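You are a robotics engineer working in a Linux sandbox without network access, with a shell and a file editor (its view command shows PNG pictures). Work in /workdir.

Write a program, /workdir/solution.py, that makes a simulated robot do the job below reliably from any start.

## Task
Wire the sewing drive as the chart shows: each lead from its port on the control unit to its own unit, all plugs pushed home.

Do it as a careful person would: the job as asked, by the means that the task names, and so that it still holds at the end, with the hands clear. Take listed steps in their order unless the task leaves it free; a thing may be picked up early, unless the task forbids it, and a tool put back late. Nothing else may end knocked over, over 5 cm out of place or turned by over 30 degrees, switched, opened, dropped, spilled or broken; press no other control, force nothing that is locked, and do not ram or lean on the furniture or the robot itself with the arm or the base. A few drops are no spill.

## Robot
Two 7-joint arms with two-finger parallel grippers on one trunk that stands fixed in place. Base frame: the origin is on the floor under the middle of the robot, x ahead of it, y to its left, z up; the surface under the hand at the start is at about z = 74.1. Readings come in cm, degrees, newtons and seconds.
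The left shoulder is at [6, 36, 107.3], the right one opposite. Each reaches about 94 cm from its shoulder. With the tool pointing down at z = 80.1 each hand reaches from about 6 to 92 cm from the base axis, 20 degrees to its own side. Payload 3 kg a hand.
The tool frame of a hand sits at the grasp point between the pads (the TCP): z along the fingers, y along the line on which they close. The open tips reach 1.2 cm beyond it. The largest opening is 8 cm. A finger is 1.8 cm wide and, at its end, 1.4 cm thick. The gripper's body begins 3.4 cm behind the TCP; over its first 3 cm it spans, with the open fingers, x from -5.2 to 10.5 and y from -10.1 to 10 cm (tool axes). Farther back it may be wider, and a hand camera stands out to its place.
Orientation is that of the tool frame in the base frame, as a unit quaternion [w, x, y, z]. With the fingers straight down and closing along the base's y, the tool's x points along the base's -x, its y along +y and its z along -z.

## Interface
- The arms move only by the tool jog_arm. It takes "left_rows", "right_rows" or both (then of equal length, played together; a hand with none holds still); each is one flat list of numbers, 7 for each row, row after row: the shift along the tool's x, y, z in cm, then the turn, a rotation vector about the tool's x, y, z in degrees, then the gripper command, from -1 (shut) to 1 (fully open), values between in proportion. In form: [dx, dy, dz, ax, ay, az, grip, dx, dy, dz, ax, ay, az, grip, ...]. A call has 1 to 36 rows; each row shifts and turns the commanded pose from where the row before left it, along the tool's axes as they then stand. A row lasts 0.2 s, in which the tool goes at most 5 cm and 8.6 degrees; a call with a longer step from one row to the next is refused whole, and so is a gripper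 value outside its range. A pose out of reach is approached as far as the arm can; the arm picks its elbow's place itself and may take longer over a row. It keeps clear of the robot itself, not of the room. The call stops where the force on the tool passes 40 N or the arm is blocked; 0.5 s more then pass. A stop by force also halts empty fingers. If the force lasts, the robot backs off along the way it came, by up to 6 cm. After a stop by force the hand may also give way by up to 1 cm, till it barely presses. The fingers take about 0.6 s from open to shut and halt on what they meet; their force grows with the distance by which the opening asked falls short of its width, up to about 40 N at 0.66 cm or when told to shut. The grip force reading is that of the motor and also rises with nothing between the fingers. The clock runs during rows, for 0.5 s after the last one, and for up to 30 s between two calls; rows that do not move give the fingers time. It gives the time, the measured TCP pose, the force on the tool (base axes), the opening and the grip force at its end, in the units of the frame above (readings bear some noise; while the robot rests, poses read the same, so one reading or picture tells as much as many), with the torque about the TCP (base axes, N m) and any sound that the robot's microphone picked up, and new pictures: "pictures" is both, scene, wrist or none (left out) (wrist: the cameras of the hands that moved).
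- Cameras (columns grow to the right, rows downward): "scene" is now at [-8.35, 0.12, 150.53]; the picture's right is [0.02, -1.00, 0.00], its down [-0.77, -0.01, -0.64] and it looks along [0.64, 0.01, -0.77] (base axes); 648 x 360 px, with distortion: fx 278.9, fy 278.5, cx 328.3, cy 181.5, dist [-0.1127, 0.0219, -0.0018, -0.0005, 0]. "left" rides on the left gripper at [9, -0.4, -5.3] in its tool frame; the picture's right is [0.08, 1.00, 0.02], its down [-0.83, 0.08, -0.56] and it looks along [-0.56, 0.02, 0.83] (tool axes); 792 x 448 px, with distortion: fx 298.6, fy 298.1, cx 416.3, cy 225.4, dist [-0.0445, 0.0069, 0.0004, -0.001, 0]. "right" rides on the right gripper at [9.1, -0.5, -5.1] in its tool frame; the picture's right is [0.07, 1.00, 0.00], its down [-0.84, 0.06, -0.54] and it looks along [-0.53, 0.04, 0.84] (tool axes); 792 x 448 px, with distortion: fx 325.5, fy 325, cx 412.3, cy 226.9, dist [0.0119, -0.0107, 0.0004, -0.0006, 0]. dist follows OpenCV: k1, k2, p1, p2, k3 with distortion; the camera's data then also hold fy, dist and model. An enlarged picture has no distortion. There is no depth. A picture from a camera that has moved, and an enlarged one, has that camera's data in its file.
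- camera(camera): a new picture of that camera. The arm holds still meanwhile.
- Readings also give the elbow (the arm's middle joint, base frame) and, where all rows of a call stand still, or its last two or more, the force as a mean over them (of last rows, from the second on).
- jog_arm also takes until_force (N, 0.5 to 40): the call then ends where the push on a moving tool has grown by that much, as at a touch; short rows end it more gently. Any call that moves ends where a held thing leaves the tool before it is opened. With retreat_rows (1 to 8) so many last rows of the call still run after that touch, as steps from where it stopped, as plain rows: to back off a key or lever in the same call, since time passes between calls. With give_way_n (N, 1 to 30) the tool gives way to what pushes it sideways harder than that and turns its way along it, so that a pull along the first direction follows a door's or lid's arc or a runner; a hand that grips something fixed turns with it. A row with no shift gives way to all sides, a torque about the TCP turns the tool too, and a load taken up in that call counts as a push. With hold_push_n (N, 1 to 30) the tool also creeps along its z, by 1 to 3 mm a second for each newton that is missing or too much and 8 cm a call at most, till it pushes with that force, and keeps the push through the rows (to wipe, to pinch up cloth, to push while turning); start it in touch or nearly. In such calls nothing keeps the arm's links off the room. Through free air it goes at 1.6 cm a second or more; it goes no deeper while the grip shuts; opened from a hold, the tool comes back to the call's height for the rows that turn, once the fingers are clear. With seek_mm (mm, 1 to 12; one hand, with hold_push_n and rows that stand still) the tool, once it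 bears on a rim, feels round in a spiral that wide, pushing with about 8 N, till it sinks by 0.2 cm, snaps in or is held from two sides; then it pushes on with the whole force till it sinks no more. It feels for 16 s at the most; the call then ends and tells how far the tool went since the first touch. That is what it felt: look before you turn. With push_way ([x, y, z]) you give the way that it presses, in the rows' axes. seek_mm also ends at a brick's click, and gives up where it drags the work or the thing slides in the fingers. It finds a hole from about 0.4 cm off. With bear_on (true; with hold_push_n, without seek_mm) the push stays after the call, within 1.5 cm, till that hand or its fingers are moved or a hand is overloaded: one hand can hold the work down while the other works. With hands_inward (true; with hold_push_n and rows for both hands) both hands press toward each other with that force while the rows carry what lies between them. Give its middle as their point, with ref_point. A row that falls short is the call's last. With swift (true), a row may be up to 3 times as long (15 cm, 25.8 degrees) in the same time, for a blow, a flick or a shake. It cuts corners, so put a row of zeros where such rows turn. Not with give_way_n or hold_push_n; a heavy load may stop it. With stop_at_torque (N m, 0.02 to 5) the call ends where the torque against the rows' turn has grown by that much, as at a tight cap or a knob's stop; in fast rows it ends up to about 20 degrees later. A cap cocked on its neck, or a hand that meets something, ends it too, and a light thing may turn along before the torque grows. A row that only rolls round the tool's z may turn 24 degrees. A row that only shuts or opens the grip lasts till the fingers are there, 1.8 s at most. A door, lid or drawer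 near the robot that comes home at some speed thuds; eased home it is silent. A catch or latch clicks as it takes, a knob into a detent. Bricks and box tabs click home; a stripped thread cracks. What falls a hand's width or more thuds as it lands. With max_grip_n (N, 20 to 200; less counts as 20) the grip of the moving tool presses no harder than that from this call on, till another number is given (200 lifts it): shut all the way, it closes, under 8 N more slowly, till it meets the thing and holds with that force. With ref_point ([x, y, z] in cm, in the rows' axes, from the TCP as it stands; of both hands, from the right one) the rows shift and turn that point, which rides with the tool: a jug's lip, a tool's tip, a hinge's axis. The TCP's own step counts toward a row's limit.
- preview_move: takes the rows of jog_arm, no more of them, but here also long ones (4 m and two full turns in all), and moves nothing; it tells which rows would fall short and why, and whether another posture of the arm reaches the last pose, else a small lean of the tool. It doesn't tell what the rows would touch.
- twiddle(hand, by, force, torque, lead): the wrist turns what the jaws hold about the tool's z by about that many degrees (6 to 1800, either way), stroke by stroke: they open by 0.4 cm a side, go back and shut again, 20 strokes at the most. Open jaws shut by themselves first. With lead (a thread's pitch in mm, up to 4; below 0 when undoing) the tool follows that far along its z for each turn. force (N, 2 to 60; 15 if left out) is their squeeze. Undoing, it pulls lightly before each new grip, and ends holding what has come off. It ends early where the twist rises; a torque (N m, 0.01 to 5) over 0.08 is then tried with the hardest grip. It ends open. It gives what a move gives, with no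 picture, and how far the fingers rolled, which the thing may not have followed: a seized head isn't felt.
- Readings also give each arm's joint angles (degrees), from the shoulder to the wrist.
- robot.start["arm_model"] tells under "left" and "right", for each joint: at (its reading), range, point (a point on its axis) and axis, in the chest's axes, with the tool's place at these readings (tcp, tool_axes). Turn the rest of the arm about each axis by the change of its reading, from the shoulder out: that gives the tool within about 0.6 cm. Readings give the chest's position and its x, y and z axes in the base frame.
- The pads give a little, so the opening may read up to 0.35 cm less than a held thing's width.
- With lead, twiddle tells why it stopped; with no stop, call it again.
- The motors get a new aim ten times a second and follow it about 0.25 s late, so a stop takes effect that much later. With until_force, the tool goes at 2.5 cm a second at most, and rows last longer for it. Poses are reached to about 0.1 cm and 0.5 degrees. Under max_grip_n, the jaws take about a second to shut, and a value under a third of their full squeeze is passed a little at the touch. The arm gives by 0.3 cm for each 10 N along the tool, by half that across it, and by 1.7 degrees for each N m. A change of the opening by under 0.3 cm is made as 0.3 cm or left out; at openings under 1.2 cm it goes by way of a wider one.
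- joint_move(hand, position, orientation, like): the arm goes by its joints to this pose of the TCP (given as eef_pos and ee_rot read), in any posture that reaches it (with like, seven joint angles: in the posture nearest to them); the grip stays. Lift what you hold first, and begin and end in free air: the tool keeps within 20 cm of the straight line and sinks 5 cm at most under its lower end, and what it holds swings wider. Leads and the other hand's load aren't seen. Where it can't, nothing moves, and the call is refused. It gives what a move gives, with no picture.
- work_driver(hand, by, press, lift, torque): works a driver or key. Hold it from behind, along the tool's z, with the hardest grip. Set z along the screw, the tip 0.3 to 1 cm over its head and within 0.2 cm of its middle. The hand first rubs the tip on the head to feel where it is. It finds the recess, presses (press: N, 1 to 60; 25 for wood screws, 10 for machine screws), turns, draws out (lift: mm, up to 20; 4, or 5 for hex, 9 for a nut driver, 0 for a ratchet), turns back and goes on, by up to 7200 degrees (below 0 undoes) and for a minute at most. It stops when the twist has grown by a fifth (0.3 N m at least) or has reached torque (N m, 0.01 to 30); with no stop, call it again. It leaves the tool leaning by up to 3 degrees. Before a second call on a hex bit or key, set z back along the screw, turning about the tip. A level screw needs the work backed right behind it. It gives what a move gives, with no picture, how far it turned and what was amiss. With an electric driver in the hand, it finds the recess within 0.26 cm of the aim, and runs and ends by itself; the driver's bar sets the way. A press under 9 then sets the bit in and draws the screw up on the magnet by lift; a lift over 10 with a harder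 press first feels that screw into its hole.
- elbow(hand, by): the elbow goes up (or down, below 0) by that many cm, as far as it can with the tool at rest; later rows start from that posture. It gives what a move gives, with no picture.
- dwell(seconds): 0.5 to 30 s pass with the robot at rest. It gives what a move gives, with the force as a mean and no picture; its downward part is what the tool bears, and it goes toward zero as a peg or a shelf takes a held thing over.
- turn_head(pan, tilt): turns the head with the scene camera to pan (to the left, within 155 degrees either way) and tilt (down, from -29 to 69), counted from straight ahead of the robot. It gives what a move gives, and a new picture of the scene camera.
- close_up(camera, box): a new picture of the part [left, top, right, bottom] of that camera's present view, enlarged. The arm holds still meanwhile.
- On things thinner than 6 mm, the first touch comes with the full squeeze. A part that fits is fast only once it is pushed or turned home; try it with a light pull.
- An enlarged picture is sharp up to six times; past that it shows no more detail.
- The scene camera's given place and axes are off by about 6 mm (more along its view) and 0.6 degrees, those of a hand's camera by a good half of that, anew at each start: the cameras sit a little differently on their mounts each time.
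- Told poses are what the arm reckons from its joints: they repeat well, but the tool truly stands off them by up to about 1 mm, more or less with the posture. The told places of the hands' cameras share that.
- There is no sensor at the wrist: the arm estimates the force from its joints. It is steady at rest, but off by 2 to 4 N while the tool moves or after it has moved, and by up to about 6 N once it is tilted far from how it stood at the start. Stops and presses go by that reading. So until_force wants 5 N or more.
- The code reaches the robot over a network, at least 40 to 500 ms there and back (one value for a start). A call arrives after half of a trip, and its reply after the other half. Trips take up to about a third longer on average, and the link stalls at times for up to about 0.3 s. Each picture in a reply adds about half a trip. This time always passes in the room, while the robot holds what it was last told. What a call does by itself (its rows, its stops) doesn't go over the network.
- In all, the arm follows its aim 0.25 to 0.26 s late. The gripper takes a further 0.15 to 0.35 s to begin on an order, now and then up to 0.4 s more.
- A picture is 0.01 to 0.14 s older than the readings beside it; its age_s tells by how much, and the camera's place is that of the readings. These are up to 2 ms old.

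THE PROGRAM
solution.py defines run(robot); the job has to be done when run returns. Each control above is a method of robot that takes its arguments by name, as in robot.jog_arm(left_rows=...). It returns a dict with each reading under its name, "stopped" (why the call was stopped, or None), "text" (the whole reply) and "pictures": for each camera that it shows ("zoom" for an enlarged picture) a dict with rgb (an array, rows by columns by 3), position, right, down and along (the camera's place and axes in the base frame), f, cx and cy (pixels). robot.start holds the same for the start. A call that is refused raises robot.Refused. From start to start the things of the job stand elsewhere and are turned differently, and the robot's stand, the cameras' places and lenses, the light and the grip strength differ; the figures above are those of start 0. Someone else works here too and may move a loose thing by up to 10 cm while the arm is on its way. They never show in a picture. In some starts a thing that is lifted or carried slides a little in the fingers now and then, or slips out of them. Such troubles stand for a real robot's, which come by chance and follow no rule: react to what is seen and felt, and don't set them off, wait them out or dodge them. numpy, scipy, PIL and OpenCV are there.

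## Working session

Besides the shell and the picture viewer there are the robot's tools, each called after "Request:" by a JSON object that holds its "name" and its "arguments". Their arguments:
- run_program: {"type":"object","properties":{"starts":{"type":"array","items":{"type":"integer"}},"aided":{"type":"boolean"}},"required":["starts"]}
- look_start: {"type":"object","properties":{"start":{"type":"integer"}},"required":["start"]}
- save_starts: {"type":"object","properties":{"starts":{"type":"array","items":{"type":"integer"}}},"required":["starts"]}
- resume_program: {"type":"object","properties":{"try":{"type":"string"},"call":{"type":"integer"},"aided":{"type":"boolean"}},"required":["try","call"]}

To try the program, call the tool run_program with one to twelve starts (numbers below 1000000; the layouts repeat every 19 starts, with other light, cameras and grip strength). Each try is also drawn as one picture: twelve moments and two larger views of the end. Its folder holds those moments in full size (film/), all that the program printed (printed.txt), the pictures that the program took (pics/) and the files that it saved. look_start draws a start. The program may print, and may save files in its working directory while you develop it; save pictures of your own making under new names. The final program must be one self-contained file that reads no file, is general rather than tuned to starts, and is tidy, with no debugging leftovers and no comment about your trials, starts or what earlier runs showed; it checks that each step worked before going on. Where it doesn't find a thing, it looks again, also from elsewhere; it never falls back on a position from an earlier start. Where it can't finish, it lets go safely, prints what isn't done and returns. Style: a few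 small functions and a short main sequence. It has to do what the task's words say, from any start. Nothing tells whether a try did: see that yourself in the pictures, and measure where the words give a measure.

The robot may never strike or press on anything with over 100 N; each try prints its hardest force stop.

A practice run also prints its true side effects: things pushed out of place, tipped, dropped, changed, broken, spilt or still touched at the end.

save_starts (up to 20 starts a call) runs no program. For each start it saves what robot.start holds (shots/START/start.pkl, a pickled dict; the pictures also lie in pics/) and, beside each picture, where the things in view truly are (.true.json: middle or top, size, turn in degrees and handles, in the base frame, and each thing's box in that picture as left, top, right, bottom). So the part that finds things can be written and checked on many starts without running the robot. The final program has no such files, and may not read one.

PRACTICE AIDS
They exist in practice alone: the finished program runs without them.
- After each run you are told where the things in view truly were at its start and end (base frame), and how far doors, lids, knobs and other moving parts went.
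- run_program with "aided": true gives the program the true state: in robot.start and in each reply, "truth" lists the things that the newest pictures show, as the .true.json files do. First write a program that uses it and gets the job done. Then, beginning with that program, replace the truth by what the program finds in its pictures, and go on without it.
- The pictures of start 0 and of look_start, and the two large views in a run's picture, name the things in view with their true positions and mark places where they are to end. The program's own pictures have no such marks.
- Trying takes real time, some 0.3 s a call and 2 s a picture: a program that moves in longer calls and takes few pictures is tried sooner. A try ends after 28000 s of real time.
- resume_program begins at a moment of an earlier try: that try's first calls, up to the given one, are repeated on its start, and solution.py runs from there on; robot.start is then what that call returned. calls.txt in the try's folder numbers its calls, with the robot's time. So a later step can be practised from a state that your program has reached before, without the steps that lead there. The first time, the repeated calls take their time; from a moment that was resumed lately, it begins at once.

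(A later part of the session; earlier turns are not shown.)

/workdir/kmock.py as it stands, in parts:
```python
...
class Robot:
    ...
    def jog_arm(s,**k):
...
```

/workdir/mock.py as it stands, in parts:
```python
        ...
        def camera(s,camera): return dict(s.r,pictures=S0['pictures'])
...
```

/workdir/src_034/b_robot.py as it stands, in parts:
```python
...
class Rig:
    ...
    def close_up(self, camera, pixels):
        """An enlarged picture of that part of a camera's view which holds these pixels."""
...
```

```bash
cd /workdir && cat src/h_hang.py src/i_plug.py
```

```text
# Getting a plug upright: one hand lets the lead hang, and the other takes the lower plug as it will plug it in.

GRIP = at(-0.2, 0, 0.6) @ turn(y=-28) @ DOWN
HANGING_HEIGHT = 9


def slant(hand):
    """How much more than usual the hand has to lean for its plug to stand upright."""
    return angles(GRIP @ hand.plug)[2]


def hang(holder, drive, spot, yaw):
    """Lets the lead hang still over a spot: two touches on the table stop its swing."""
    cord = (DOWN @ holder.plug)[:3, 2:]
    fall = cord[:, 1] + [*(6.5 * cord[:2, 0] / norm(cord[:2, 0])), 5.5 * cord[2, 0] - 39.3]

    def with_plug_at(height):
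        return spot @ at(z=height) @ turn(z=yaw) @ at(*-fall) @ DOWN
    top, y = with_plug_at(15), max(drive.local(holder.pose)[1], drive.middle, key=lambda y: y * holder.side)
    holder.glide(at(*(drive.frame @ at(-10, y) - top)[:2, 3]) @ top)
    holder.glide(top)
    holder.move(with_plug_at(-1), step=2.5)
    holder.move(with_plug_at(4.5), with_plug_at(0.5), with_plug_at(HANGING_HEIGHT), step=0.35)
    if not holder.holds:
        raise Setback('the lead slipped out')


def find_hanging_plug(taker, lead, expected, stance):
    """The pose of a plug that hangs near the expected one."""
    views, span = [], np.arange(-5, 5.1, 0.9)
    for aside, go in ((6, taker.glide), (-6, taker.move)):
        go(expected @ at(-7, aside * taker.side, 14) @ stance)
        views.append(taker.look(expected, (8, 10, 12)))
    seeds = expected @ nudges(grid(span, span, span, [0], [0], [0, 90]))
    plug, score = lead.find_hanging(views, seeds, (0.5, 0.5, 0.5, 16, 16, 25), (0.35, 0.08))
    note('far', round(score, 2), (inverse(expected) @ plug)[:3, 3].round(1), angles(inverse(expected) @ plug).round(), versus(plug, lead))
    if score > 0.2:
        taker.move(at(*(plug - expected)[:3, 3]) @ expected @ at(-5, 0, 6) @ stance)
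        views.append(taker.look(plug, (5, 5, 9)))
        seeds = [plug] + [plug @ turn(z=spin) @ at(z=2) @ turn(y=15) @ at(z=-2.5) for spin in (0, 90, 225, 315)]
        fits = [lead.find_hanging(views, seed, (0.3, 0.3, 0.4, 10, 10, 15), (0.3, 0.06)) for seed in seeds]
        plug, score = max(fits, key=lambda fit: fit[1])
        note('near', np.round([f[1] for f in fits], 2), angles(inverse(expected) @ plug).round(), versus(plug, lead)); joints(*taker.rig.hands)
    if score < (0.28 if COLOURS[lead.colour] else 0.36):
        raise Setback(f'the hanging {lead.colour} plug is not to be seen')
    return plug


def hangs_still(taker, lead, plug):
    """Whether pictures taken one after the other show the plug at the same place."""
    shapes = [likeness(taker.look(plug, (3, 3, 4)).rgb, lead.colour) > 0.5 for _ in range(3)]
    changed = cv2.erode(np.uint8(np.any(shapes, 0) & ~np.all(shapes, 0)), np.ones((15, 15)))
    note('swing', changed.sum(), np.all(shapes, 0).sum(), versus(plug, lead))
    return changed.sum() < 1500


def measure_held_plug(hand, lead, sure=0.37):
    """Notes how the plug sits between the fingers. Where the picture leaves doubt, it sits as it did."""
    before, span = hand.pose @ hand.plug, np.arange(-1.2, 1.3, 0.3)
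    view = hand.look(before, (3, 3, 7))

    def likely(poses):
        return 1 - 0.2 * np.tanh(norm((poses - before)[:, :3, 3], axis=1))

    def sharpness(poses, gap):
        inside, outside, share = view.across(lead.shape, poses, gap)
        return likely(poses) * np.nansum(share * np.tanh(norm(inside - outside, axis=-1) / 40), 1)
    seeds = before @ nudges(grid(span, [0], span, [0], [0], [0]))
    rough, _ = lead.find([view], seeds, (0.3, 0.1, 0.2, 3, 0, 0), (0.2, 0.05), 12, likely)
    plug, score = max((search(sharpness, seed, (0.15, 0.05, 0.1, 1.5, 0, 0), (0.06, 0.02), 16) for seed in (before, rough)),
                      key=lambda fit: fit[1])
    if score > sure or apart(plug, before) < 0.25:
        hand.plug = inverse(hand.pose) @ plug
    note('held', round(score, 2), hand.reading('grip_width'), (GRIP @ hand.plug)[:3, 3].round(2), angles(GRIP @ hand.plug).round(), versus(hand.pose @ hand.plug, lead))
    hand.ready = score > 0.15 and norm((GRIP @ hand.plug)[:3, 3]) < 1.1 and -22 < slant(hand) < 19


def hanging_spot(drive, taker):
    """A bare spot of the table at the right distance from the taker's shoulder, facing away from it."""
    places = apply(drive.frame, grid([-12, -10.5, -9], -taker.side * np.arange(16, 53), [0]))[:, :2]
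    room = norm(places[:, None] - drive.cords[::7, :2], axis=-1).min(1, initial=4)
    place = places[np.argmin(np.abs(norm(places - taker.shoulder, axis=1) - 80) - room + RANDOM.random(len(places)))]
    return at(*place, drive.frame[2, 3]) @ turn(z=heading(place - taker.shoulder) - 8 * taker.side)


def attitude(lead, taker, plug):
    """How a hanging plug is spun, and how far its cord leans away from the taker and toward the robot."""
    x, y, z = plug[:3, 2]
    return np.array([0 if lead.is_round else (angles(plug)[0] + 90) % 180 - 90, heading([z, x]), -taker.side * heading([z, y])])


def awkwardness(lead, taker, plug):
    """How hard it is to take a plug that hangs like this; the more so if the fingers have missed it that way."""
    spin, pitch, tilt = attitude(lead, taker, plug)
    cost = np.interp(pitch, (-60, -35, -25, -10, 5, 20), (15, 2.5, 0.4, 0, 0.5, 3.5))
    cost += np.interp(tilt, (-60, -30, -17, 0, 35, 60), (3, 2, 0.3, 0, 0.8, 3)) + (spin / 28) ** 2
    return cost + sum(1.5 * np.exp(-(norm(missed[1:] - (pitch, tilt)) / 15) ** 2) for missed in lead.missed_attitudes)


def present_plug(drive, lead, holder, taker):
    """Hangs the lead so that its lower plug is still and faces the taker. Gives the plug and the way to come at it."""
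    yaws, yaw = holder.side * np.arange(-240, 41, 5), -180 * holder.side * holder.cord_ahead
    for patience in (1, 1.5, 2, np.inf):
        spot = hanging_spot(drive, taker)
        hang(holder, drive, spot, yaw)
        taker.move(drive.rest(taker))
        plug = find_hanging_plug(taker, lead, spot @ at(z=HANGING_HEIGHT), turn(x=19 * taker.side) @ turn(y=-7) @ GRIP)
        seen, still = inverse(spot) @ plug, hangs_still(taker, lead, plug)
        awkward = [awkwardness(lead, taker, turn(z=other - yaw) @ seen) for other in yaws] + np.abs(yaws - yaw) / 500
        if awkward[yaws == yaw][0] + 3 * (not still) < awkward.min() + patience:
            return plug, at(*(plug - spot)[:3, 3]) @ spot @ turn(z=np.clip(attitude(lead, taker, seen)[0], -12, 12))
        if still:
            yaw = yaws[awkward.argmin()]
        taker.move(at(z=10) @ taker.pose)
        taker.glide(drive.rest(taker))


def grip_hanging_plug(drive, lead, taker, plug, facing):
    """Closes the fingers on a hanging plug. The hand leans sideways, so that the cord passes beside it."""
    _, pitch, tilt = hanging = attitude(lead, taker, inverse(facing) @ plug)
    nearest = min(taker.reach(drive.socket(lead.slot, end)) for end in ('unit', 'port'))
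    roll, lean = min(19 + 0.6 * max(tilt, 0), tilt + 32), np.clip(0.85 * (nearest - 49), 0, 8) - pitch
    stance = turn(x=roll * taker.side) @ turn(y=-np.clip(lean, 3 if roll > 8 else 19, 19)) @ GRIP
    taker.glide(facing @ at(-3.5, -1.6 * taker.side) @ stance)
    taker.move(facing @ at(0, -1.6 * taker.side) @ stance, facing @ stance, step=0.7)
    debug_look(taker, plug); note('before', versus(plug, lead), round(pitch), round(tilt), round(lean)); joints(taker)
    taker.set_opening(0)
    if not -0.3 < taker.reading('grip_width') - lead.size[1] < 0.15:
        taker.set_opening(8)
        lead.missed_attitudes.append(hanging)
        raise Setback(f'the fingers missed the hanging {lead.colour} plug')
    x, _, z = (GRIP @ inverse(facing @ stance) @ plug)[:3, 2]
    taker.plug = inverse(GRIP) @ turn(y=heading([z, x]) + 1.5)


def take_hanging_plug(rig, drive, lead, holder):
    """The free hand takes the lower plug, and both hands bring the lead to the middle."""
    taker = rig.other(holder)
    taker.opening = 8
    taker.move(at(z=26 - drive.local(taker.pose)[2]) @ taker.pose)
    taker.glide(drive.clear_of(taker, holder.pose))
    plug, facing = present_plug(drive, lead, holder, taker)
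    grip_hanging_plug(drive, lead, taker, plug, facing)
    if slant(taker) > 30:  # This end is kinked; letting the lead hang from it bends it the other way.
        holder.ready = False
    rig.head_for({holder: drive.facing(holder, *drive.local(facing @ at(23, 3 * taker.side, 26)))}, step=3)
    rig.move({holder: drive.facing(holder, -13, drive.middle + 13 * holder.side, 20, 10),
              taker: drive.facing(taker, -13, drive.middle + 13 * taker.side, 13, 15)}, step=3)
    debug_scene(rig); joints(*rig.hands)
    measure_held_plug(taker, lead)


def set_down(rig, drive, lead, hand):
    """Lays the plug in this hand on the table: near the other end if that is fast, else with the lead drawn out."""
    other, x, (_, y, z) = rig.other(hand), -14, drive.local(hand.pose)
    if other.holds:
        y = drive.middle + 13 * hand.side
        rig.move({hand: drive.facing(hand, x, y, 16), other: drive.facing(other, -13, y + 26 * other.side, 14, 20)})
    else:
        other.travel(drive.clear_of(other, hand.pose, 48))
        if z > 30:
            hand.travel(drive.facing(hand, -10, drive.middle - 6 * hand.side, 46))
        x, y = (x, 0.6 * y) if lead.plugged else (-9, hand.side * (25 + max(hand.side * drive.middle, 0)))
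        hand.travel(drive.facing(hand, x + 2, y, 16), step=2)
    hand.move(drive.facing(hand, x, y, 7), step=2)
    hand.feel(drive.facing(hand, x, y, 2.6), 8)
    debug_scene(rig); joints(*rig.hands)
    hand.set_opening(5)
    hand.move(at(z=12) @ hand.pose, step=2)


# Plugging in.

def approach(rig, drive, lead, hand, guess):
    """Brings a hand over a socket, with the other one close by if it holds the other end, and finds the socket."""
    other, (x, y, _) = rig.other(hand), drive.local(guess)
    waiting = drive.facing(other, -7, y + 25 * other.side, 17, 20)
    if not other.holds:
        other.travel(at(z=24 - drive.local(other.pose)[2]) @ other.pose, drive.clear_of(other, guess, 20))
        waiting = other.pose
    rig.move({hand: drive.over(x / 2 - 7, y, 18, lean=14 - x), other: waiting})
    measure_held_plug(hand, lead)
    for aside in (0, 2, -2):
        views = []
        for lookout in (at(-2, aside, 12) @ turn(y=np.clip(62 - hand.reach(guess), 0, 12)), at(-1, aside, 6)):
            hand.glide(guess @ lookout @ GRIP)
            views.append(hand.look(guess, (4.5, 4.5, 1)))
        joints(hand, other); debug_scene(rig)
        with contextlib.suppress(Setback):
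            return find_socket(views, mouth(lead.is_round, drive.scale), guess, (0.8, 0.8, 0.5), 0.5, 0 if lead.is_round else 2)
    if 'unit' not in lead.plugged:
        raise Setback(f'the socket for the {lead.colour} plug is not to be seen')
    return guess  # A cord hides the port, but the ports have been measured while they were bare.


def push_home(hand, lead, seat, pitch):
    """Sets the plug's nose on the socket, feels it in and presses. Tells whether it went in, and whether it snapped home."""
    for gap in (1.0, 0.4):
        hand.move(at(z=lead.nose + gap) @ seat @ turn(y=pitch) @ inverse(hand.plug), step=0.5, until_force=15)
    debug_look(hand, seat); note('aim', versus(hand.pose @ hand.plug, lead))
    hand.rig.jog({hand: [[0.0] * 6 + [-1]] * 3}, hold_push_n=30, seek_mm=5, push_way=(-hand.pose[2, :3]).tolist())
    height = (inverse(seat) @ hand.pose @ hand.plug)[2, 3]
    note('push', pitch, (inverse(seat) @ hand.pose @ hand.plug)[:3, 3].round(2), hand.reading('wrist_force'), hand.rig.readings.get('heard'), hand.rig.readings['stopped'])
    return height < 0.55, height < 0.55 and 'snap' in str(hand.rig.readings.get('heard'))


def easiest_spin(hand, socket):
    """How far to spin a round plug in its socket, where the wrist would else be bent too far or out of reach."""
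    if slant(hand) > hand.reach(socket) - 47:
        askew = heading(socket[:, 0]) - heading(socket[:2, 3] - hand.shoulder)
        return np.copysign(max(30 - abs(askew), 0), askew)
    return -hand.side * np.clip(3 * (hand.reach(socket) - 82), 0, 25)


def leave_socket(rig, lead, hand, socket):
    """Lets go of a seated plug and draws the fingers back from round its cord."""
    hand.set_opening(lead.size[1] + 0.7)
    rig.head_for({hand: socket @ at(-3, 0, 1.5) @ inverse(socket) @ hand.pose @ turn(y=4)},
                 {hand: socket @ at(-6, 0, 9) @ turn(y=6) @ GRIP}, step=1.5)
    debug_look(hand, socket @ lead.seat); note('seated', lead.colour, versus(socket @ lead.seat, lead))
    hand.glide(socket @ at(-11, 0, 15) @ turn(y=-10) @ DOWN)


def plug_in(rig, drive, lead):
    """Plugs the lead into its unit or, once that is done, into its port."""
    holding, end = [hand for hand in rig.hands if hand.holds], 'port' if 'unit' in lead.plugged else 'unit'
    guess = drive.socket(lead.slot, end)
    hand = holding[0 if lead.slot < 2 or lead.slot == 2 and guess[1, 3] > 0 else -1]
    if lead.is_round:
        guess = guess @ turn(z=easiest_spin(hand, guess))
    socket, entered = approach(rig, drive, lead, hand, guess), True
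    for pitch in (0, 4, -4):
        measure_held_plug(hand, lead, 0.3 if pitch else 0.4)
        if not (hand.holds and hand.ready):
            raise Setback(f'the {lead.colour} plug has slid in the fingers')
        hand.ready = False
        entered, home = push_home(hand, lead, socket @ lead.seat, pitch if entered else 2 * pitch)
        if home:
            lead.plugged[end] = socket @ lead.seat
            return leave_socket(rig, lead, hand, socket)
        hand.move(at(z=2.2) @ hand.pose, step=0.5)
    lead.port_covered = end == 'port'
    raise Setback(f'the {lead.colour} plug does not go in')


def nearer_hand(rig, drive, pose):
    """The hand on this pose's side, after both have gone to rest."""
    rig.move({hand: drive.rest(hand) for hand in rig.hands})
    return rig.hands[int(pose[1, 3] < 0)]


def clear_port(rig, drive, lead):
    """Pushes what lies over a lead's port back off the control unit, with shut fingertips."""
    port = drive.socket(lead.slot, 'port')
    hand = nearer_hand(rig, drive, port)
    tips, hand.opening = turn(z=-90 * hand.side) @ at(z=1.2) @ DOWN, 0.05
    hand.glide(port @ at(-9, 0, 14) @ tips)
    hand.move(port @ at(-4, 0, 2) @ tips, step=2)
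    hand.feel(port @ at(-4, 0, -0.3) @ tips, 6, step=0.15)
    note('sweep')
    hand.move(at(z=0.15) @ hand.pose)
    hand.feel(at(*4.8 * port[:3, 0]) @ hand.pose, 10)
    hand.move(at(z=5) @ hand.pose, port @ at(-9, 0, 14) @ tips, step=2)
    debug_look(hand, port)
    hand.opening, lead.port_covered = 8, False
    hand.glide(drive.rest(hand))


def unplug(rig, drive, lead):
    """Takes the plugged end out again, to let the lead hang from it."""
    (end, seat), = lead.plugged.items()
    hand = nearer_hand(rig, drive, seat)
    hand.opening = lead.size[1] + (0.8 if end == 'port' else 1.5)
    hand.move(seat @ at(-11, 0, 14) @ turn(y=-10) @ DOWN, seat @ at(-4, 0, 2) @ GRIP)
    hand.move(seat @ GRIP, step=0.5, until_force=12)
    hand.set_opening(0)
    hand.plug = inverse(GRIP)
    hand.move(at(z=3) @ hand.pose, step=0.3)
    lead.plugged.clear()
    if not hand.holds:
        raise Setback(f'the {lead.colour} plug has left its socket')
    hand.move(at(z=12) @ hand.pose, step=1, until_force=15)
    measure_held_plug(hand, lead)


def is_home(rig, drive, lead, seat):
    """Whether a plug is seen to stand in its seat, from one of several places."""
    hand = nearer_hand(rig, drive, seat)
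    for x, aside, z in ((-12, 0, 24), (-13, 6, 14), (-13, -6, 14)):
        hand.move(drive.over(x, drive.local(seat)[1] + aside, z, lean=abs(aside)))
        plug, score = lead.find([hand.look(seat, (5, 5, 8))], seat, (0, 0.3, 0.4, 0, 0, 0), (0.2, 0.05), 10)
        note('home', lead.colour, round(float(score), 2), (inverse(seat) @ plug)[:3, 3].round(2), versus(seat, lead))
        if score > 0.15 and apart(plug, seat) < 0.9:
            return True
    return False
```

```bash
cd /workdir; ls runs/035_start106/pics | wc -l; ls runs/035_start106/pics | head -8; python - <<'E'
import json,glob,re,os
calls=[l.split() for l in open('runs/035_start106/calls.txt')]
out=[]
for c in calls:
    n,t,name=int(c[0]),float(c[1]),c[3]
    if 30<t<560: out.append(f"{n}:{t:.0f}{ {'jog_arm':'j','joint_move':'M','close_up':'Z','camera':'C'}.get(name,name)}")
print(' '.join(out))
E
```

```text
436
000_left.json
000_left.png
000_right.json
000_right.png
000_scene.json
000_scene.png
001_scene.json
001_scene.png
18:38j 19:40j 20:41j 21:41Z 22:43j 23:43Z 24:50j 25:54j 26:56j 27:56j 28:66j 29:67j 30:68M 31:70M 32:71M 33:72M 34:74M 35:75M 36:77M 37:79j 38:86j 39:90j 40:91j 41:93M 42:95M 43:95Z 44:96j 45:96Z 46:98j 47:98Z 48:101Z 49:101Z 50:101Z 51:102M 52:104j 53:106j 54:108j 55:112j 56:112Z 57:113j 58:114j 59:117j 60:118j 61:120j 62:121j 63:123M 64:124M 65:125M 66:127M 67:128M 68:130M 69:132M 70:134j 71:142j 72:146j 73:147j 74:148M 75:150M 76:150Z 77:151j 78:151Z 79:153j 80:153Z 81:156Z 82:156Z 83:156Z 84:158M 85:160j 86:161j 87:163j 88:167j 89:167Z 90:170j 91:171Z 92:173M 93:173Z 94:174M 95:174Z 96:175Z 97:176j 98:178j 99:181j 100:182j 101:185j 102:186M 103:189j 104:191j 105:191Z 106:193M 107:193Z 108:195M 109:195Z 110:195Z 111:197j 112:198j 113:202j 114:203j 115:205j 116:206M 117:210j 118:211M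 119:212M 120:214j 121:214Z 122:214Z 123:215j 124:215Z 125:215Z 126:229j 127:231j 128:232j 129:232Z 130:234j 131:234Z 132:239j 133:242j 134:244j 135:246j 136:256j 137:256j 138:257M 139:258M 140:260M 141:261M 142:263M 143:266j 144:274j 145:278j 146:278j 147:280M 148:282M 149:282Z 150:284j 151:284Z 152:285j 153:285Z 154:288Z 155:288Z 156:288Z 157:290M 158:292j 159:293j 160:295j 161:298j 162:299Z 163:300j 164:302j 165:304j 166:306j 167:308j 168:309j 169:310M 170:311M 171:313M 172:314M 173:315M 174:318M 175:320j 176:328j 177:332j 178:333j 179:334M 180:336M 181:336Z 182:338j 183:338Z 184:341j 185:341Z 186:343Z 187:344Z 188:344Z 189:345j 190:347M 191:349M 192:350M 193:352M 194:353M 195:355j 196:363j 197:367j 198:368j 199:370M 200:372M 201:372Z 202:374j 203:374Z 204:376j 205:376Z 206:378Z 207:378Z 208:379Z 209:380M 210:383j 211:384j 212:388j 213:391j 214:391Z 215:394j 216:394Z 217:396M 218:396Z 219:397M 220:397Z 221:397Z 222:399j 223:400j 224:417j 225:418j 226:418Z 227:420j 228:421j 229:438j 230:440j 231:440Z 232:441j 233:442j 234:446j 235:447j 236:448j 237:450j 238:452j 239:454j 240:456j 241:458j 242:459j 243:460j 244:462M 245:464M 246:466M 247:467M 248:469M 249:472j 250:480j 251:484j 252:485j 253:486M 254:489M 255:489Z 256:490j 257:490Z 258:492j 259:492Z 260:495Z 261:495Z 262:495Z 263:497j 264:499M 265:500M 266:502M 267:503M 268:505M 269:506M 270:508M 271:509M 272:511M 273:512M 274:515j 275:523j 276:527j 277:528j 278:529M 279:531M 280:531Z 281:533j 282:533Z 283:534j 284:535Z 285:537Z 286:538Z 287:538Z 288:539M 289:541j 290:543j 291:548j 292:551j 293:551Z 294:552j 295:554j 296:557j 297:558j 298:560j
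```

```bash
cd /workdir && cat src/g_pick.py; sed -n '/^class Drive/,$p' src/d_socket.py src/c_bench.py | head -90; cat src/dev.py
```

```text
# Picking a lead up.

# From where the hands look over the table: x, and two distances from the middle.
LOOKOUTS = (-15, 28, 18), (-13, 32, 15), (-4, 26, 16), (-14, 44, 33)
PLAY = 1.2


def gripper_points(opening):
    """Points on those parts of a hand that can meet something below it, in the tool frame."""
    fingers = [(x, side * (opening / 2 + y), z) for x in (-0.8, 0, 0.8) for side in (-1, 1)
               for y, z in ((0, 1.2), (0.7, 1.2), (1.4, 1.2), (1.6, -0.6), (2.5, -2.4))]
    across = np.linspace(-10, 10, 15)
    return np.vstack([fingers, grid([-1.4, 1.4], across, [-3.4]), grid([-2.2, 2.2], across, [-4.3]),
                      grid([-5.2, -3.5], [-1.5, 1.5], [-4.5]), grid([9.3], [-1.5, 1.5], [-4.8]),
                      grid([7.3, 11.2], [-1.5, 1.5], [-6.5]), grid([-4.4, 4.4], [-4, 0, 4], [-10])])


def clearance(points, boxes):
    """For each set of points, the least distance to any of the boxes; below 0 inside one."""
    return np.min([(np.abs(apply(inverse(pose), points)) - np.divide(size, 2)).max(-1).min(-1) for pose, size in boxes], 0)


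def plan_grip(hand, drive, lead, plug, others):
    """The best way to grip a lying plug from above, by its body or else by its sleeve: cost, tool pose and opening."""
    leans = grid([0], [0], [-0.15, 0, 0.15, 0.3], [-12, -8, -4, 0, 4, 8, 12], [-30, -15, 0, 15, 30], [-24, -12, 0, 12, 24])
    grips, size = [], lead.size
    other_end = np.reshape([apply(pose, grid([0], [0], range(9))) for pose, _ in lead.lying if pose is not plug], (-1, 3))
    for along, width, handicap in ((0, size[1], 0), (-0.7, size[1], 0.1), (0.6, size[1], 0.15), (1.1 * size[2], 0.55, 0.5)):
        spot, opening = apply(plug, [(0, 0, along)])[0], width + PLAY
        handicap += RANDOM.random() * min(lead.misses(plug) / 2, 1.5)
        for flip in (0, 180):
            level = at(*spot) @ turn(z=heading(plug[:, 2]) + flip)
            wrist = hand.wrist(turn(z=-heading(spot[:2] - hand.shoulder)) @ level @ DOWN)
            caught, looped = ((np.abs(apply(inverse(level), cords)) < (1.1, opening / 2 + 0.5, 3)).all(1).sum()
                              for cords in (drive.cords, other_end))
            poses = level @ nudges(leans) @ at(z=0.85) @ DOWN
            points = apply(poses, gripper_points(opening))
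            bite = 1.23 - apply(inverse(poses) @ level, [(0, width / 2, 0), (0, -width / 2, 0)])[..., 2].max(1)
            shortfalls = [0.6 - clearance(points, drive.obstacles()), 0.3 - clearance(points, [(plug, size), *others]),
                          0.3 - (points[..., 2].min(1) - plug[2, 3] + size[0] / 2), 0.35 - bite]
            costs = handicap + [6, 30, 20, 20] @ np.clip(shortfalls, 0, None) ** 2 + np.abs(leans[:, 3:]) @ [0.008, 0.004, 0.008]
            stretch = norm(apply(poses, [(0, 0, -20)])[:, 0, :2] - hand.shoulder, axis=1)
            costs += (np.abs(stretch - 54.5) - 23.5).clip(0) + (wrist / 135) ** 6 + min(caught / 30, 0.8) + min(looped, 1.5)
            grips.append((costs.min(), poses[costs.argmin()], opening))
    return min(grips, key=lambda grip: grip[0])


def survey(rig, drive, leads, misses):
    """Looks over the table with both hands and notes where these leads lie. After a miss it looks from elsewhere."""
    views = {hand: [] for hand in rig.hands}
    ahead, *asides = LOOKOUTS[misses % len(LOOKOUTS)]
    for aside in asides:
        rig.move({hand: drive.over(ahead, aside * hand.side, 26) for hand in rig.hands})
        for hand in rig.hands:
            views[hand].append(hand.look(drive.frame @ at(-5, aside * hand.side), (50, 80, 0)))
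    every_view = sum(views.values(), [])
    flat = [np.nan_to_num(view.colours(drive.table)) for view in every_view]
    bare = [np.float32(cv2.medianBlur(np.uint8(rgb.clip(0, 255)), 61)) for rgb in flat]
    for lead in leads:
        lead.keep_best([plug for hand in rig.hands for plug in lead.lying_plugs(views[hand], drive, [0], 0.12)])
        lead.traces, lead.port_covered = [*map(lead.trace, flat, bare)], drive.shows_cord_on_port(every_view, lead.slot)
        note('survey', lead.colour, [(p[:3, 3].round(1).tolist(), round(float(s), 2)) for p, s in lead.lying], lead.port_covered)


def choose_plug(hands, drive, lead, leads):
    """The hand, the lying plug, the tool pose and the opening for the easiest grip on a lead."""
    clearest, choices = max([0.55] + [score for _, score in lead.lying]), []
    for plug, score in lead.lying:
        strains = {hand: ((hand.reach(plug) - 56) / 23) ** 8 for hand in hands}
        hand = min(hands, key=lambda hand: strains[hand] + hand.reach(plug) / 50)
        others = [(pose @ at(z=-0.4), other.size + (0, 0, 1.6)) for other in leads for pose, _ in other.lying if pose is not plug]
        cost, grip, opening = plan_grip(hand, drive, lead, plug, others)
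        note('choice', plug[:3, 3].round(2), round(float(score), 2), 'cost', round(cost, 2), round(opening, 1), (inverse(plug) @ grip)[2, 3].round(1), versus(plug, lead))
        if cost < 8:
            cost += min(strains[hand], 2) + lead.misses(plug) + 8 * max(0.85 * clearest - score, 0)
            choices.append((cost, hand, plug, grip, opening))
    if not choices:
        raise Setback(f'no {lead.colour} plug is seen within reach of the fingers')
    return min(choices, key=lambda choice: choice[0])[1:]


def look_closer(hand, drive, lead, leads, plug, grip):
    """Measures the plugs near this one again from close by."""
    above, views = at(*plug[:3, 3]) @ turn(z=heading(-grip[:, 0])), []
    hand.move(hand.within_reach(above @ at(z=24) @ DOWN))
    for offset in ((-4, 3, 16), (0, -2, 11)):
        lookout = hand.within_reach(above @ at(*offset) @ DOWN)
        while clearance(apply(lookout, gripper_points(hand.opening)), drive.obstacles()) < 2:
            lookout = at(z=1) @ lookout
        hand.move(lookout)
        views.append(hand.look(plug, (2, 13, 13)))
    for other in leads:
        other.lying = [other.find_lying(views, pose, drive) if apart(pose, plug) < 5 else (pose, 0) for pose, _ in other.lying]
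    lead.keep_best(lead.lying + lead.lying_plugs(views, drive, [0, 90], 0.05))


def aim_at_plug(rig, drive, lead, leads):
    """Chooses a plug from afar and then from close by. Its place counts as missed till the lead is lifted."""
    covered = np.zeros(drive.table.shape[:2]) + sum(sum(other.traces) for other in leads if other is not lead)
    drive.cords, plug = drive.table[covered > 1], lead.lying[0][0] if lead.lying else drive.frame
    try:
        hand, plug, grip, _ = choose_plug(rig.hands, drive, lead, leads)
        rig.other(hand).move(drive.clear_of(rig.other(hand), plug))
        look_closer(hand, drive, lead, leads, plug, grip)
        _, plug, grip, hand.opening = choose_plug([hand], drive, lead, leads)
        return hand, plug, grip
    finally:
        lead.missed.append(plug)


def pick_up(rig, drive, lead, leads):
    """Takes a lead from the table by one end."""
    hand, plug, grip = aim_at_plug(rig, drive, lead, leads)
    width = hand.opening - PLAY
    hand.move(at(z=7) @ grip @ at(z=-2.5), step=2)
    hand.move(grip @ at(z=-2.5), step=0.5, until_force=15)
    short = hand.feel(grip, 10)
    note('down', round(short, 2), hand.opening, grip[:3, 2].round(2)); debug_look(hand, plug)
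    if short > 0.6:
        hand.set_opening(hand.opening + 2)
        raise Setback('the fingers met something on their way down')
    hand.set_opening(0)
    hand.plug = inverse(hand.pose) @ plug
    note('picked', hand.reading('grip_width'))
    if not hand.holds or not -0.7 < hand.reading('grip_width') - width < 0.12:
        hand.set_opening(width + PLAY)
        raise Setback(f'the grip on the {lead.colour} plug failed')
    hand.move(at(z=24) @ hand.pose, step=1, until_force=15)
    lead.missed.clear()
class Drive:
    """Where the drive stands and how large its parts are, measured on the control unit's row of ports."""

    def __init__(self, hand, rough):
        views = []
        for aside in (7, -5):
            hand.move(rough @ at(-2, aside * hand.side, 20) @ DOWN)
            views.append(hand.look(rough @ at(z=5), (9, 23, 2)))
        middle_three = np.vstack([mouth(False, 1.03, aside)[::3] for aside in (-PITCH, 0, PITCH)])
        middle = find_socket(views, middle_three, rough @ at(z=5), (4, 3.5, 2), 0.15, 3)
        left, right = (find_socket(views, mouth(True, 1.03), middle @ at(y=aside), (0.6, 1.2, 0.6), 0.15)[:3, 3]
                       for aside in (7.8, -7.8))
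        self.scale = norm(left - right) / (4 * PITCH)
        self.frame = at(*(left + right) / 2) @ turn(z=heading(left - right) - 90) @ at(z=-4.95 * self.scale)
        self.middle = -(self.frame @ at(-12))[1, 3] / self.frame[1, 1]
        self.table = apply(self.frame, grid(range(-240, 100), range(-520, 520), [3]) / 10).reshape(340, 1040, 3)
        self.cords, self.leads = np.zeros((0, 3)), []

    def socket(self, slot, end):
        x, y, height = UNIT_SOCKETS[slot] if end == 'unit' else (0, (2 - slot) * PITCH * self.scale, 4.95)
        return self.frame @ at(x, y, height * self.scale)

    def local(self, pose):
        return (inverse(self.frame) @ pose)[:3, 3]

    def over(self, x, y, z, yaw=0, lean=0):
        """A tool pose over the table."""
        return self.frame @ at(x, y, z) @ turn(z=yaw) @ turn(y=-lean) @ DOWN

    def facing(self, hand, x, y, z, lean=0):
        """A pose in which a hand's cord points toward the other hand, and the tool leans away from it."""
        if hand.cord_ahead:
            return self.over(x, y, z, -70 * hand.side, lean)
        return self.over(x, y, z, 55 * hand.side - heading(self.frame[:, 0]), -lean)

    def rest(self, hand):
        return self.over(-12, self.middle + 36 * hand.side, 26)

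    def clear_of(self, hand, pose, least=36):
        """A pose on a hand's own side that leaves the other hand room to be at this pose."""
        return self.over(-12, self.middle + max(hand.side * pose[1, 3] + 42, least) * hand.side, 26)

    def obstacles(self):
        """Its parts and the plugs that stand in them, as boxes: pose and size."""
        parts = [(self.frame @ at(x, y), self.scale * np.array([depth, width, 2 * height]))
                 for x, y, depth, width, height in BLOCKS + FITTINGS]
        return parts + [(seat, (2, 2, 8)) for lead in self.leads for seat in lead.plugged.values()]

    def shows_cord_on_port(self, views, slot):
        """Whether all the views of a port show the cord of a wired lead over it."""
        span = np.linspace(-1.2, 1.2, 13)
        patches = [view.colours(apply(self.socket(slot, 'port'), grid(span, span, [0.4]))[None]) for view in views]
        return any(min((likeness(patch, lead.colour).sum() for patch in patches if np.isfinite(patch).all()), default=0) > 12
                   for lead in self.leads if lead.plugged and COLOURS[lead.colour])


# The drive. Its frame lies on the table under the control unit's middle port, x away from the robot.

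# Blocks as x, y, depth, width, height: control unit, needle sensor, motor, foot lifter, pedal unit, key panel, lamp.
BLOCKS = [(-0.8, 0, 7, 20, 4.9), (9.3, 0, 4.8, 9, 5.9), (17, 0, 10, 11, 9.5), (8.3, 28.5, 7.6, 4.6, 4.5),
          (8.3, 17.5, 7.6, 6.4, 4), (8.3, -18.5, 8, 8.8, 3), (8.3, -30, 8, 4.8, 3.5)]
# What stands out from them: the lifter's cylinder, the pedal's lever, the lamp's neck, the motor's handwheel.
FITTINGS = [(12, 28.5, 6, 3.2, 7.6), (14, 17.5, 9, 2.2, 5), (12, -30, 4, 3, 19), (17, -7, 7, 3, 9)]
UNIT_SOCKETS = (6.4, 28.5, 4.5), (6.4, 17.5, 3.95), (9.6, 0, 5.95), (6.4, -18.5, 3.0), (6.4, -30, 3.5)
PITCH = 3.8
TABLE_HEIGHT = 74.1


def find_drive(view):
    """The drive's rough frame: where its grey blocks fit best on the warm-coloured table."""
    ahead, aside = np.arange(-45, 55, 0.5), np.arange(-70, 70, 0.5)
    table = grid(ahead, aside, [0]).reshape(len(ahead), len(aside), 3)
    pattern = np.ones((84, 168), np.float32)
    for x, y, depth, width, height in BLOCKS:
        corners = grid([x - depth / 2, x + depth / 2], [y - width / 2, y + width / 2], [0, height])
        as_seen = corners[:, :2] + (corners[:, :2] + [70, 0]) * corners[:, 2:] / 72
        cv2.fillConvexPoly(pattern, cv2.convexHull(np.int32(np.rint(2 * as_seen[:, ::-1] + [84, 28]))), 0)
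    fits = []
    for yaw in range(-24, 25, 2):
        frame = at(62, 0, TABLE_HEIGHT) @ turn(z=yaw)
        red, _, blue = np.moveaxis(view.colours(apply(frame, table)), -1, 0)
        warmth = np.nan_to_num((red - blue) / (red + blue + 20)).clip(0.03, 0.15)
        _, score, _, (column, row) = cv2.minMaxLoc(cv2.matchTemplate(warmth, pattern, cv2.TM_CCOEFF_NORMED))
        fits.append((score, frame @ at(*table[row + 28, column + 84])))
    score, frame = max(fits, key=lambda fit: fit[0])
    if score < 0.4:
        raise Setback('the drive is not in view')
    return frame


import pickle, time
LOG = []
TAG = ['']
_close_up = Rig.close_up
_look = Hand.look
class _Spy:
    def __init__(s, robot): s._r = robot; s.truth = robot.start.get('truth')
    def __getattr__(s, k):
        a = getattr(s._r, k)
        if k != 'close_up': return a
        def f(**kw):
            r = a(**kw); s.truth = r.get('truth'); return r
        return f
_init = Rig.__init__
def _rig_init(self, robot): _init(self, _Spy(robot))
Rig.__init__ = _rig_init
def _cu(self, camera, pixels):
    import sys
    pic = _close_up(self, camera, pixels)
    names, f = [], sys._getframe(1)
    colour = None
    while f:
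        names.append(f.f_code.co_name)
        if colour is None and 'lead' in f.f_locals: colour = getattr(f.f_locals['lead'], 'colour', None)
        f = f.f_back
    names = [n for n in names if not n.startswith(('_', '<', 'look'))]
    LOG.append(dict(pic=dict(pic), cam=camera, tag=TAG[0] or names[0], colour=colour, shift=0.0, gain=1.0, time=self.readings['time'],
                    poses={h.name: h.pose for h in self.hands}, width={h.name: h.reading('grip_width') for h in self.hands},
                    truth=[t for t in self.robot.truth or [] if 'plug' in t['name']]))
    return pic
Rig.close_up = _cu
def _lk(self, place, size):
    v = _look(self, place, size)
    LOG[-1].update(shift=self.pose[:3, :3] @ self.camera_error, gain=self.gain, place=place)
    v.index = len(LOG) - 1
    return v
Hand.look = _lk
def save_log(): pickle.dump(LOG, open('log.pkl', 'wb'))

RIG = []
NOTES = []
def note(*a):
    NOTES.append(f"{RIG[0].readings['time'] if RIG else 0:6.1f} " + ' '.join(str(x) for x in a))
_init2 = Rig.__init__
def _rig_init2(self, robot): _init2(self, robot); RIG.append(self)
Rig.__init__ = _rig_init2
def save_log():
    for e in LOG:
        if 'rgb' in e['pic']: e['pic']['png'] = cv2.imencode('.jpg', e['pic'].pop('rgb'), [cv2.IMWRITE_JPEG_QUALITY, 97, cv2.IMWRITE_JPEG_SAMPLING_FACTOR, cv2.IMWRITE_JPEG_SAMPLING_FACTOR_444])[1]
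    pickle.dump(LOG, open('log.pkl', 'wb')); open('notes.txt', 'w').write('\n'.join(NOTES) + '\n')
def joints(*hs): note('   joints', *[np.round(h.reading('joint angles')).astype(int).tolist() for h in hs])
np.set_printoptions(suppress=True, linewidth=200)
LIMIT, MOST = 2400, 14
class TimeUp(Exception): pass
def debug_setback(setback):
    rig = RIG[0]
    note('SETBACK', setback, where(), [l for l in rig.readings['text'].split('\n') if not l.startswith(('left_', 'right_', 'time', 'chest', 'head'))] if 'get there' in str(setback) else ''); joints(*rig.hands); debug_scene(rig)
    if rig.readings['time'] > LIMIT or sum('SETBACK' in n for n in NOTES) > MOST: raise TimeUp
def debug_look(hand, place): hand.look(place, (7, 7, 8)); LOG[-1]['tag'] = 'd_' + __import__('sys')._getframe(1).f_code.co_name
def debug_scene(rig): rig.close_up('scene', np.array([[170, 20], [490, 240]])); LOG[-1]['tag'] = 's_' + __import__('sys')._getframe(1).f_code.co_name
def where():
    import traceback, sys
    return [f'{f.name}:{f.lineno}' for f in traceback.extract_tb(sys.exc_info()[2])][2:-1]
def versus(P, lead):
    T = [t for t in RIG[0].robot.truth or [] if t['name'] == lead.colour + ' plug']
    if not T: return f'#{len(LOG) - 1}'
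    t = min(T, key=lambda t: norm(t['centre'] - P[:3, 3]))
    return f"#{len(LOG) - 1} true {(inverse(P) @ [*t['centre'], 1])[:3].round(2)} tilt {np.degrees(np.arccos(min(P[2, 2], 1))):.0f}/{t['tilt']} yaw {(t['yaw'] - heading(P[:, 1]) + 90) % 180 - 90:.0f}"
_run = run
def run(robot):
    t0 = time.time()
    try: _run(robot)
    except TimeUp: print('time up')
    except Exception as e:
        import traceback; note(traceback.format_exc()); print('CRASH', repr(e))
    finally: note('real', round(time.time() - t0), 'cpu', round(time.process_time())); save_log()
_call = Rig.call
def _cl(self, control, **k):
    r = _call(self, control, **k)
    if control in ('jog_arm', 'joint_move'):
        if r['stopped'] and not ('seek_mm' in k and 'sank' in r['stopped']):
            import traceback
            note('STOP', control, r['stopped'][:150], [f'{f.name}:{f.lineno}' for f in traceback.extract_stack()][-6:-1])
        if control == 'joint_move' and np.abs(np.subtract(r[k['hand'] + '_joint angles'], k['like'])).max() > 45:
            note('UNLIKE', np.round(self.readings[k['hand'] + '_joint angles']), np.round(k['like']), np.round(r[k['hand'] + '_joint angles']))
    return r
Rig.call = _cl
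```

```bash
cd /workdir && cat > solution.py <<'E'
import numpy as np
from scipy.spatial.transform import Rotation
def show(tag, r):
    print(tag, r['time'], r['right_eef_pos'], r['right_ee_rot'], r['right_wrist_force'], r['right_torque'], r['right_joint angles'], r.get('heard'), r['stopped'])
    print('    ', [l for l in r['text'].split('\n') if not l.startswith(('left_', 'right_', 'time', 'chest', 'head'))])
    for t in r.get('truth') or []:
        if t['name'] == 'yellow plug': print('    ', {k: t[k] for k in ('centre', 'yaw', 'tilt')})
def run(robot):
    r = robot.start
    show('start', r)
    print('left', r['left_eef_pos'], r['left_joint angles'], r['left_elbow'], r['right_elbow'])
    show('cam', robot.camera(camera='right'))
    robot.close_up(camera='right', box=[280, 200, 560, 358])
    robot.close_up(camera='scene', box=[200, 20, 520, 200])
    robot.camera(camera='left')
    R = Rotation.from_quat(np.roll(r['right_ee_rot'], -1)).as_matrix()
    r = robot.jog_arm(right_rows=([0.0] * 6 + [-1]) * 3, hold_push_n=30, seek_mm=5, push_way=(-R[2]).tolist())
    show('seek', r)
    show('cam', robot.close_up(camera='right', box=[280, 200, 560, 358]))
    R = Rotation.from_quat(np.roll(r['right_ee_rot'], -1)).as_matrix()
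    r = robot.jog_arm(right_rows=[*(R[2] * 0.44), 0, 0, 0, -1] * 5)
    show('lift', r)
E
```

```text
(no output)
```

Request:
{"name": "resume_program", "arguments": {"try": "035_start106", "call": 233, "aided": true}}

```text
start 106: the program crashed; ended at 442 s after 1 calls; force stops 0; side effects: drive yellow lead a is still touched; drive yellow lead b is still touched; drive yellow lead is still touched; drive blue lead is still touched; picture: runs/036_start106/film.png
truly, at the start (base frame, cm): red lead middle [66.2, -50.1, 74.1]; red plug middle [61.3, -38.9, 74.5], turned 44.0 degrees; red plug middle [65.6, -38.7, 74.6], turned 22.0 degrees; green lead middle [53.2, -5.9, 74.0]; green plug middle [50.7, -16.1, 74.5], turned 46.0 degrees; green plug middle [58.5, -18.5, 74.5], turned 4.0 degrees; yellow lead middle [62.0, 18.4, 74.7]; yellow plug middle [52.0, 11.3, 74.5], turned -61.0 degrees; yellow plug middle [58.9, 8.3, 74.8], turned -13.0 degrees; blue lead middle [65.9, 18.8, 74.2]; blue plug middle [61.9, 5.6, 74.5], turned -5.0 degrees; blue plug middle [71.1, 7.9, 74.5], turned 3.0 degrees; white lead middle [54.3, -40.9, 74.0]; white plug middle [51.5, -28.7, 74.5], turned -8.0 degrees; white plug middle [60.0, -29.3, 74.5], turned -8.0 degrees
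truly, at the end (base frame, cm): red lead middle [66.2, -50.1, 74.1]; red plug middle [61.3, -38.9, 74.5], turned 43.0 degrees; red plug middle [65.6, -38.7, 74.6], turned 22.0 degrees; green lead middle [53.1, -5.9, 74.0]; green plug middle [50.7, -16.1, 74.5], turned 46.0 degrees; green plug middle [58.5, -18.5, 74.5], turned 6.0 degrees; yellow lead middle [71.7, -0.9, 90.3]; yellow plug middle [62.1, 12.4, 89.8], turned -164.0 degrees; yellow plug middle [76.4, -13.5, 83.4], turned -94.0 degrees; blue lead middle [76.5, -23.1, 83.6]; blue plug middle [66.7, -17.2, 80.5], turned -94.0 degrees; blue plug middle [71.8, -31.9, 78.4], turned -94.0 degrees; white lead middle [54.3, -40.9, 74.0]; white plug middle [51.5, -28.7, 74.5], turned -8.0 degrees; white plug middle [60.0, -29.4, 74.5], turned -8.0 degrees; wiring chart middle [102.2, 11.9, 87.4], turned -87.0 degrees
start 442.2 [74.98, -13.46, 83.62] [0.386, 0.028, 0.922, -0.027] [1.8, 0.1, 4.2] [0.06, 0.25, -0.19] [54.7, 53.6, -40.2, 109.0, -6.7, -11.4, 49.1] None None
     ["right joints allow a turn about the tool's z of: [150.0, -320.0]"]
     {'centre': [62.1, 12.4, 89.8], 'yaw': -164.0, 'tilt': 15}
     {'centre': [76.4, -13.5, 83.4], 'yaw': -94.0, 'tilt': 37}
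left [62.14, 12.57, 90.61] [-24.6, 27.2, 45.3, 123.3, -4.6, 26.3, -54.8] [26.3, 38.79, 132.7] [27.21, -15.32, 121.0]
Traceback (most recent call last):
  File "solution.py", line 12, in run
    show('cam', robot.camera(camera='right'))
    ~~~~^^^^^^^^^^^^^^^^^^^^^^^^^^^^^^^^^^^^^
  File "solution.py", line 4, in show
    print(tag, r['time'], r['right_eef_pos'], r['right_ee_rot'], r['right_wrist_force'], r['right_torque'], r['right_joint angles'], r.get('heard'), r['stopped'])
               ~^^^^^^^^
KeyError: 'time'
```

```bash
cd /workdir && cp solution.py probe1.py && cp final_034.py solution.py && ls -d runs/03[5-9]* | tail -3
```

```text
runs/035_start110
runs/035_start111
runs/036_start106
```

```bash
cd /workdir && sed -i "s/^    print(tag, r\['time'\]/    if 'time' in r: print(tag, r['time']/" probe1.py && cp probe1.py solution.py
```

```text
(no output)
```

Request:
{"name": "resume_program", "arguments": {"try": "035_start106", "call": 233, "aided": true}}

```text
start 106: the program ran to its end; ended at 455 s after 7 calls; force stops 1, the hardest at 65 N; side effects: drive yellow lead a is still touched; drive yellow lead b is still touched; drive yellow lead is still touched; picture: runs/037_start106/film.png
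truly, at the start (base frame, cm): red lead middle [66.2, -50.1, 74.1]; red plug middle [61.3, -38.9, 74.5], turned 44.0 degrees; red plug middle [65.6, -38.7, 74.6], turned 22.0 degrees; green lead middle [53.2, -5.9, 74.0]; green plug middle [50.7, -16.1, 74.5], turned 46.0 degrees; green plug middle [58.5, -18.5, 74.5], turned 4.0 degrees; yellow lead middle [62.0, 18.4, 74.7]; yellow plug middle [52.0, 11.3, 74.5], turned -61.0 degrees; yellow plug middle [58.9, 8.3, 74.8], turned -13.0 degrees; blue lead middle [65.9, 18.8, 74.2]; blue plug middle [61.9, 5.6, 74.5], turned -5.0 degrees; blue plug middle [71.1, 7.9, 74.5], turned 3.0 degrees; white lead middle [54.3, -40.9, 74.0]; white plug middle [51.5, -28.7, 74.5], turned -8.0 degrees; white plug middle [60.0, -29.3, 74.5], turned -8.0 degrees
truly, at the end (base frame, cm): red plug middle [61.3, -38.9, 74.5], turned 43.0 degrees; green lead middle [53.1, -5.9, 74.0]; green plug middle [50.7, -16.1, 74.5], turned 46.0 degrees; green plug middle [58.5, -18.5, 74.5], turned 6.0 degrees; yellow lead middle [71.4, -1.3, 90.1]; yellow plug middle [62.1, 12.4, 89.8], turned -164.0 degrees; yellow plug middle [76.5, -14.1, 84.5], turned -94.0 degrees; blue lead middle [76.5, -23.3, 83.5]; blue plug middle [66.7, -17.2, 80.5], turned -94.0 degrees; white lead middle [54.3, -40.9, 74.0]; white plug middle [51.5, -28.7, 74.5], turned -8.0 degrees; white plug middle [60.0, -29.4, 74.5], turned -8.0 degrees; wiring chart middle [102.2, 11.9, 87.4], turned -87.0 degrees
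start 442.2 [74.98, -13.46, 83.62] [0.386, 0.028, 0.922, -0.027] [1.8, 0.1, 4.2] [0.06, 0.25, -0.19] [54.7, 53.6, -40.2, 109.0, -6.7, -11.4, 49.1] None None
     ["right joints allow a turn about the tool's z of: [150.0, -320.0]"]
     {'centre': [62.1, 12.4, 89.8], 'yaw': -164.0, 'tilt': 15}
     {'centre': [76.4, -13.5, 83.4], 'yaw': -94.0, 'tilt': 37}
left [62.14, 12.57, 90.61] [-24.6, 27.2, 45.3, 123.3, -4.6, 26.3, -54.8] [26.3, 38.79, 132.7] [27.21, -15.32, 121.0]
     ['taken']
     {'centre': [62.1, 12.4, 89.8], 'yaw': -164.0, 'tilt': 15}
     {'centre': [76.4, -13.5, 83.4], 'yaw': -94.0, 'tilt': 37}
seek 452.3 [74.86, -13.88, 82.36] [0.373, 0.016, 0.928, -0.018] [-1.6, 1.1, -1.3] [-0.05, -0.25, -0.14] [50.5, 53.0, -36.3, 108.6, -8.5, -12.2, 47.0] None stopped in row 3 (right hand): the force on the tool passed its limit at 65 N (the readings are from after the stop); the commanded pose is now the measured one
     ["right joints allow a turn about the tool's z of: [240.0, -360.0]", 'the right tool went since the first touch: [-0.13, -0.45, -0.44]', 'stops so far: 1, the hardest at 65 N', 'stopped in row 3 (right hand): the force on the tool passed its limit at 65 N (the readings are from after the stop); the commanded pose is now the measured one']
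     {'centre': [62.1, 12.4, 89.9], 'yaw': -164.0, 'tilt': 15}
     {'centre': [76.4, -13.9, 82.4], 'yaw': -93.0, 'tilt': 47}
     ['2.78 times; it has an f, cx and cy of its own']
     {'centre': [62.1, 12.5, 89.8], 'yaw': -164.0, 'tilt': 16}
     {'centre': [76.7, -14.0, 82.7], 'yaw': -94.0, 'tilt': 47}
lift 454.7 [74.95, -14.04, 84.49] [0.378, 0.019, 0.925, -0.018] [1.3, 0.6, 0.0] [0.0, -0.06, -0.37] [51.5, 50.4, -37.3, 110.0, -8.4, -11.6, 46.3] None None
     ["right joints allow a turn about the tool's z of: [150.0, -320.0]", 'stops so far: 1, the hardest at 65 N']
     {'centre': [62.1, 12.4, 89.8], 'yaw': -164.0, 'tilt': 15}
     {'centre': [76.5, -14.1, 84.5], 'yaw': -94.0, 'tilt': 49}
```

```bash
cd /workdir && cp final_034.py solution.py && ls -d runs/03[5-9]* | tail -2; ls runs/037_start106/pics; ls runs/035_start106/pics | grep png | sed -n 50,75p | tr '\n' ' '
```

```text
runs/036_start106
runs/037_start106
273_right.json
273_right.png
274_zoom.json
274_zoom.png
275_zoom.json
275_zoom.png
276_left.json
276_left.png
278_zoom.json
278_zoom.png
185_zoom.png 191_zoom.png 212_zoom.png 214_zoom.png 216_zoom.png 217_zoom.png 218_zoom.png 219_zoom.png 234_zoom.png 236_zoom.png 238_zoom.png 239_zoom.png 240_zoom.png 241_zoom.png 248_zoom.png 250_zoom.png 252_zoom.png 254_zoom.png 255_zoom.png 261_zoom.png 267_zoom.png 293_zoom.png 295_zoom.png 297_zoom.png 298_zoom.png 299_zoom.png 
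```

```bash
cd /workdir && cat > tile.py <<'E'
import sys, cv2, numpy as np
cols=int(sys.argv[1]); ims=[]
W=1500//cols; H=W*448//792
for p in sys.argv[2:]:
    im=cv2.resize(cv2.imread(p),(W,H),interpolation=cv2.INTER_AREA)
    cv2.putText(im,p.split('runs/')[-1].replace('/pics/',' ').replace('.png',''),(4,14),0,0.45,(0,255,255),1); ims.append(im)
while len(ims)%cols: ims.append(np.zeros_like(ims[0]))
cv2.imwrite('v/a.png',np.vstack([np.hstack(ims[i:i+cols]) for i in range(0,len(ims),cols)]))
E
P=runs/035_start106/pics; Q=runs/037_start106/pics; python tile.py 3 $P/238_zoom.png $P/248_zoom.png $P/250_zoom.png $P/252_zoom.png $P/254_zoom.png $P/255_zoom.png $P/261_zoom.png $P/267_zoom.png $Q/273_right.png $Q/274_zoom.png $Q/275_zoom.png $Q/278_zoom.png
```

```text
(no output)
```

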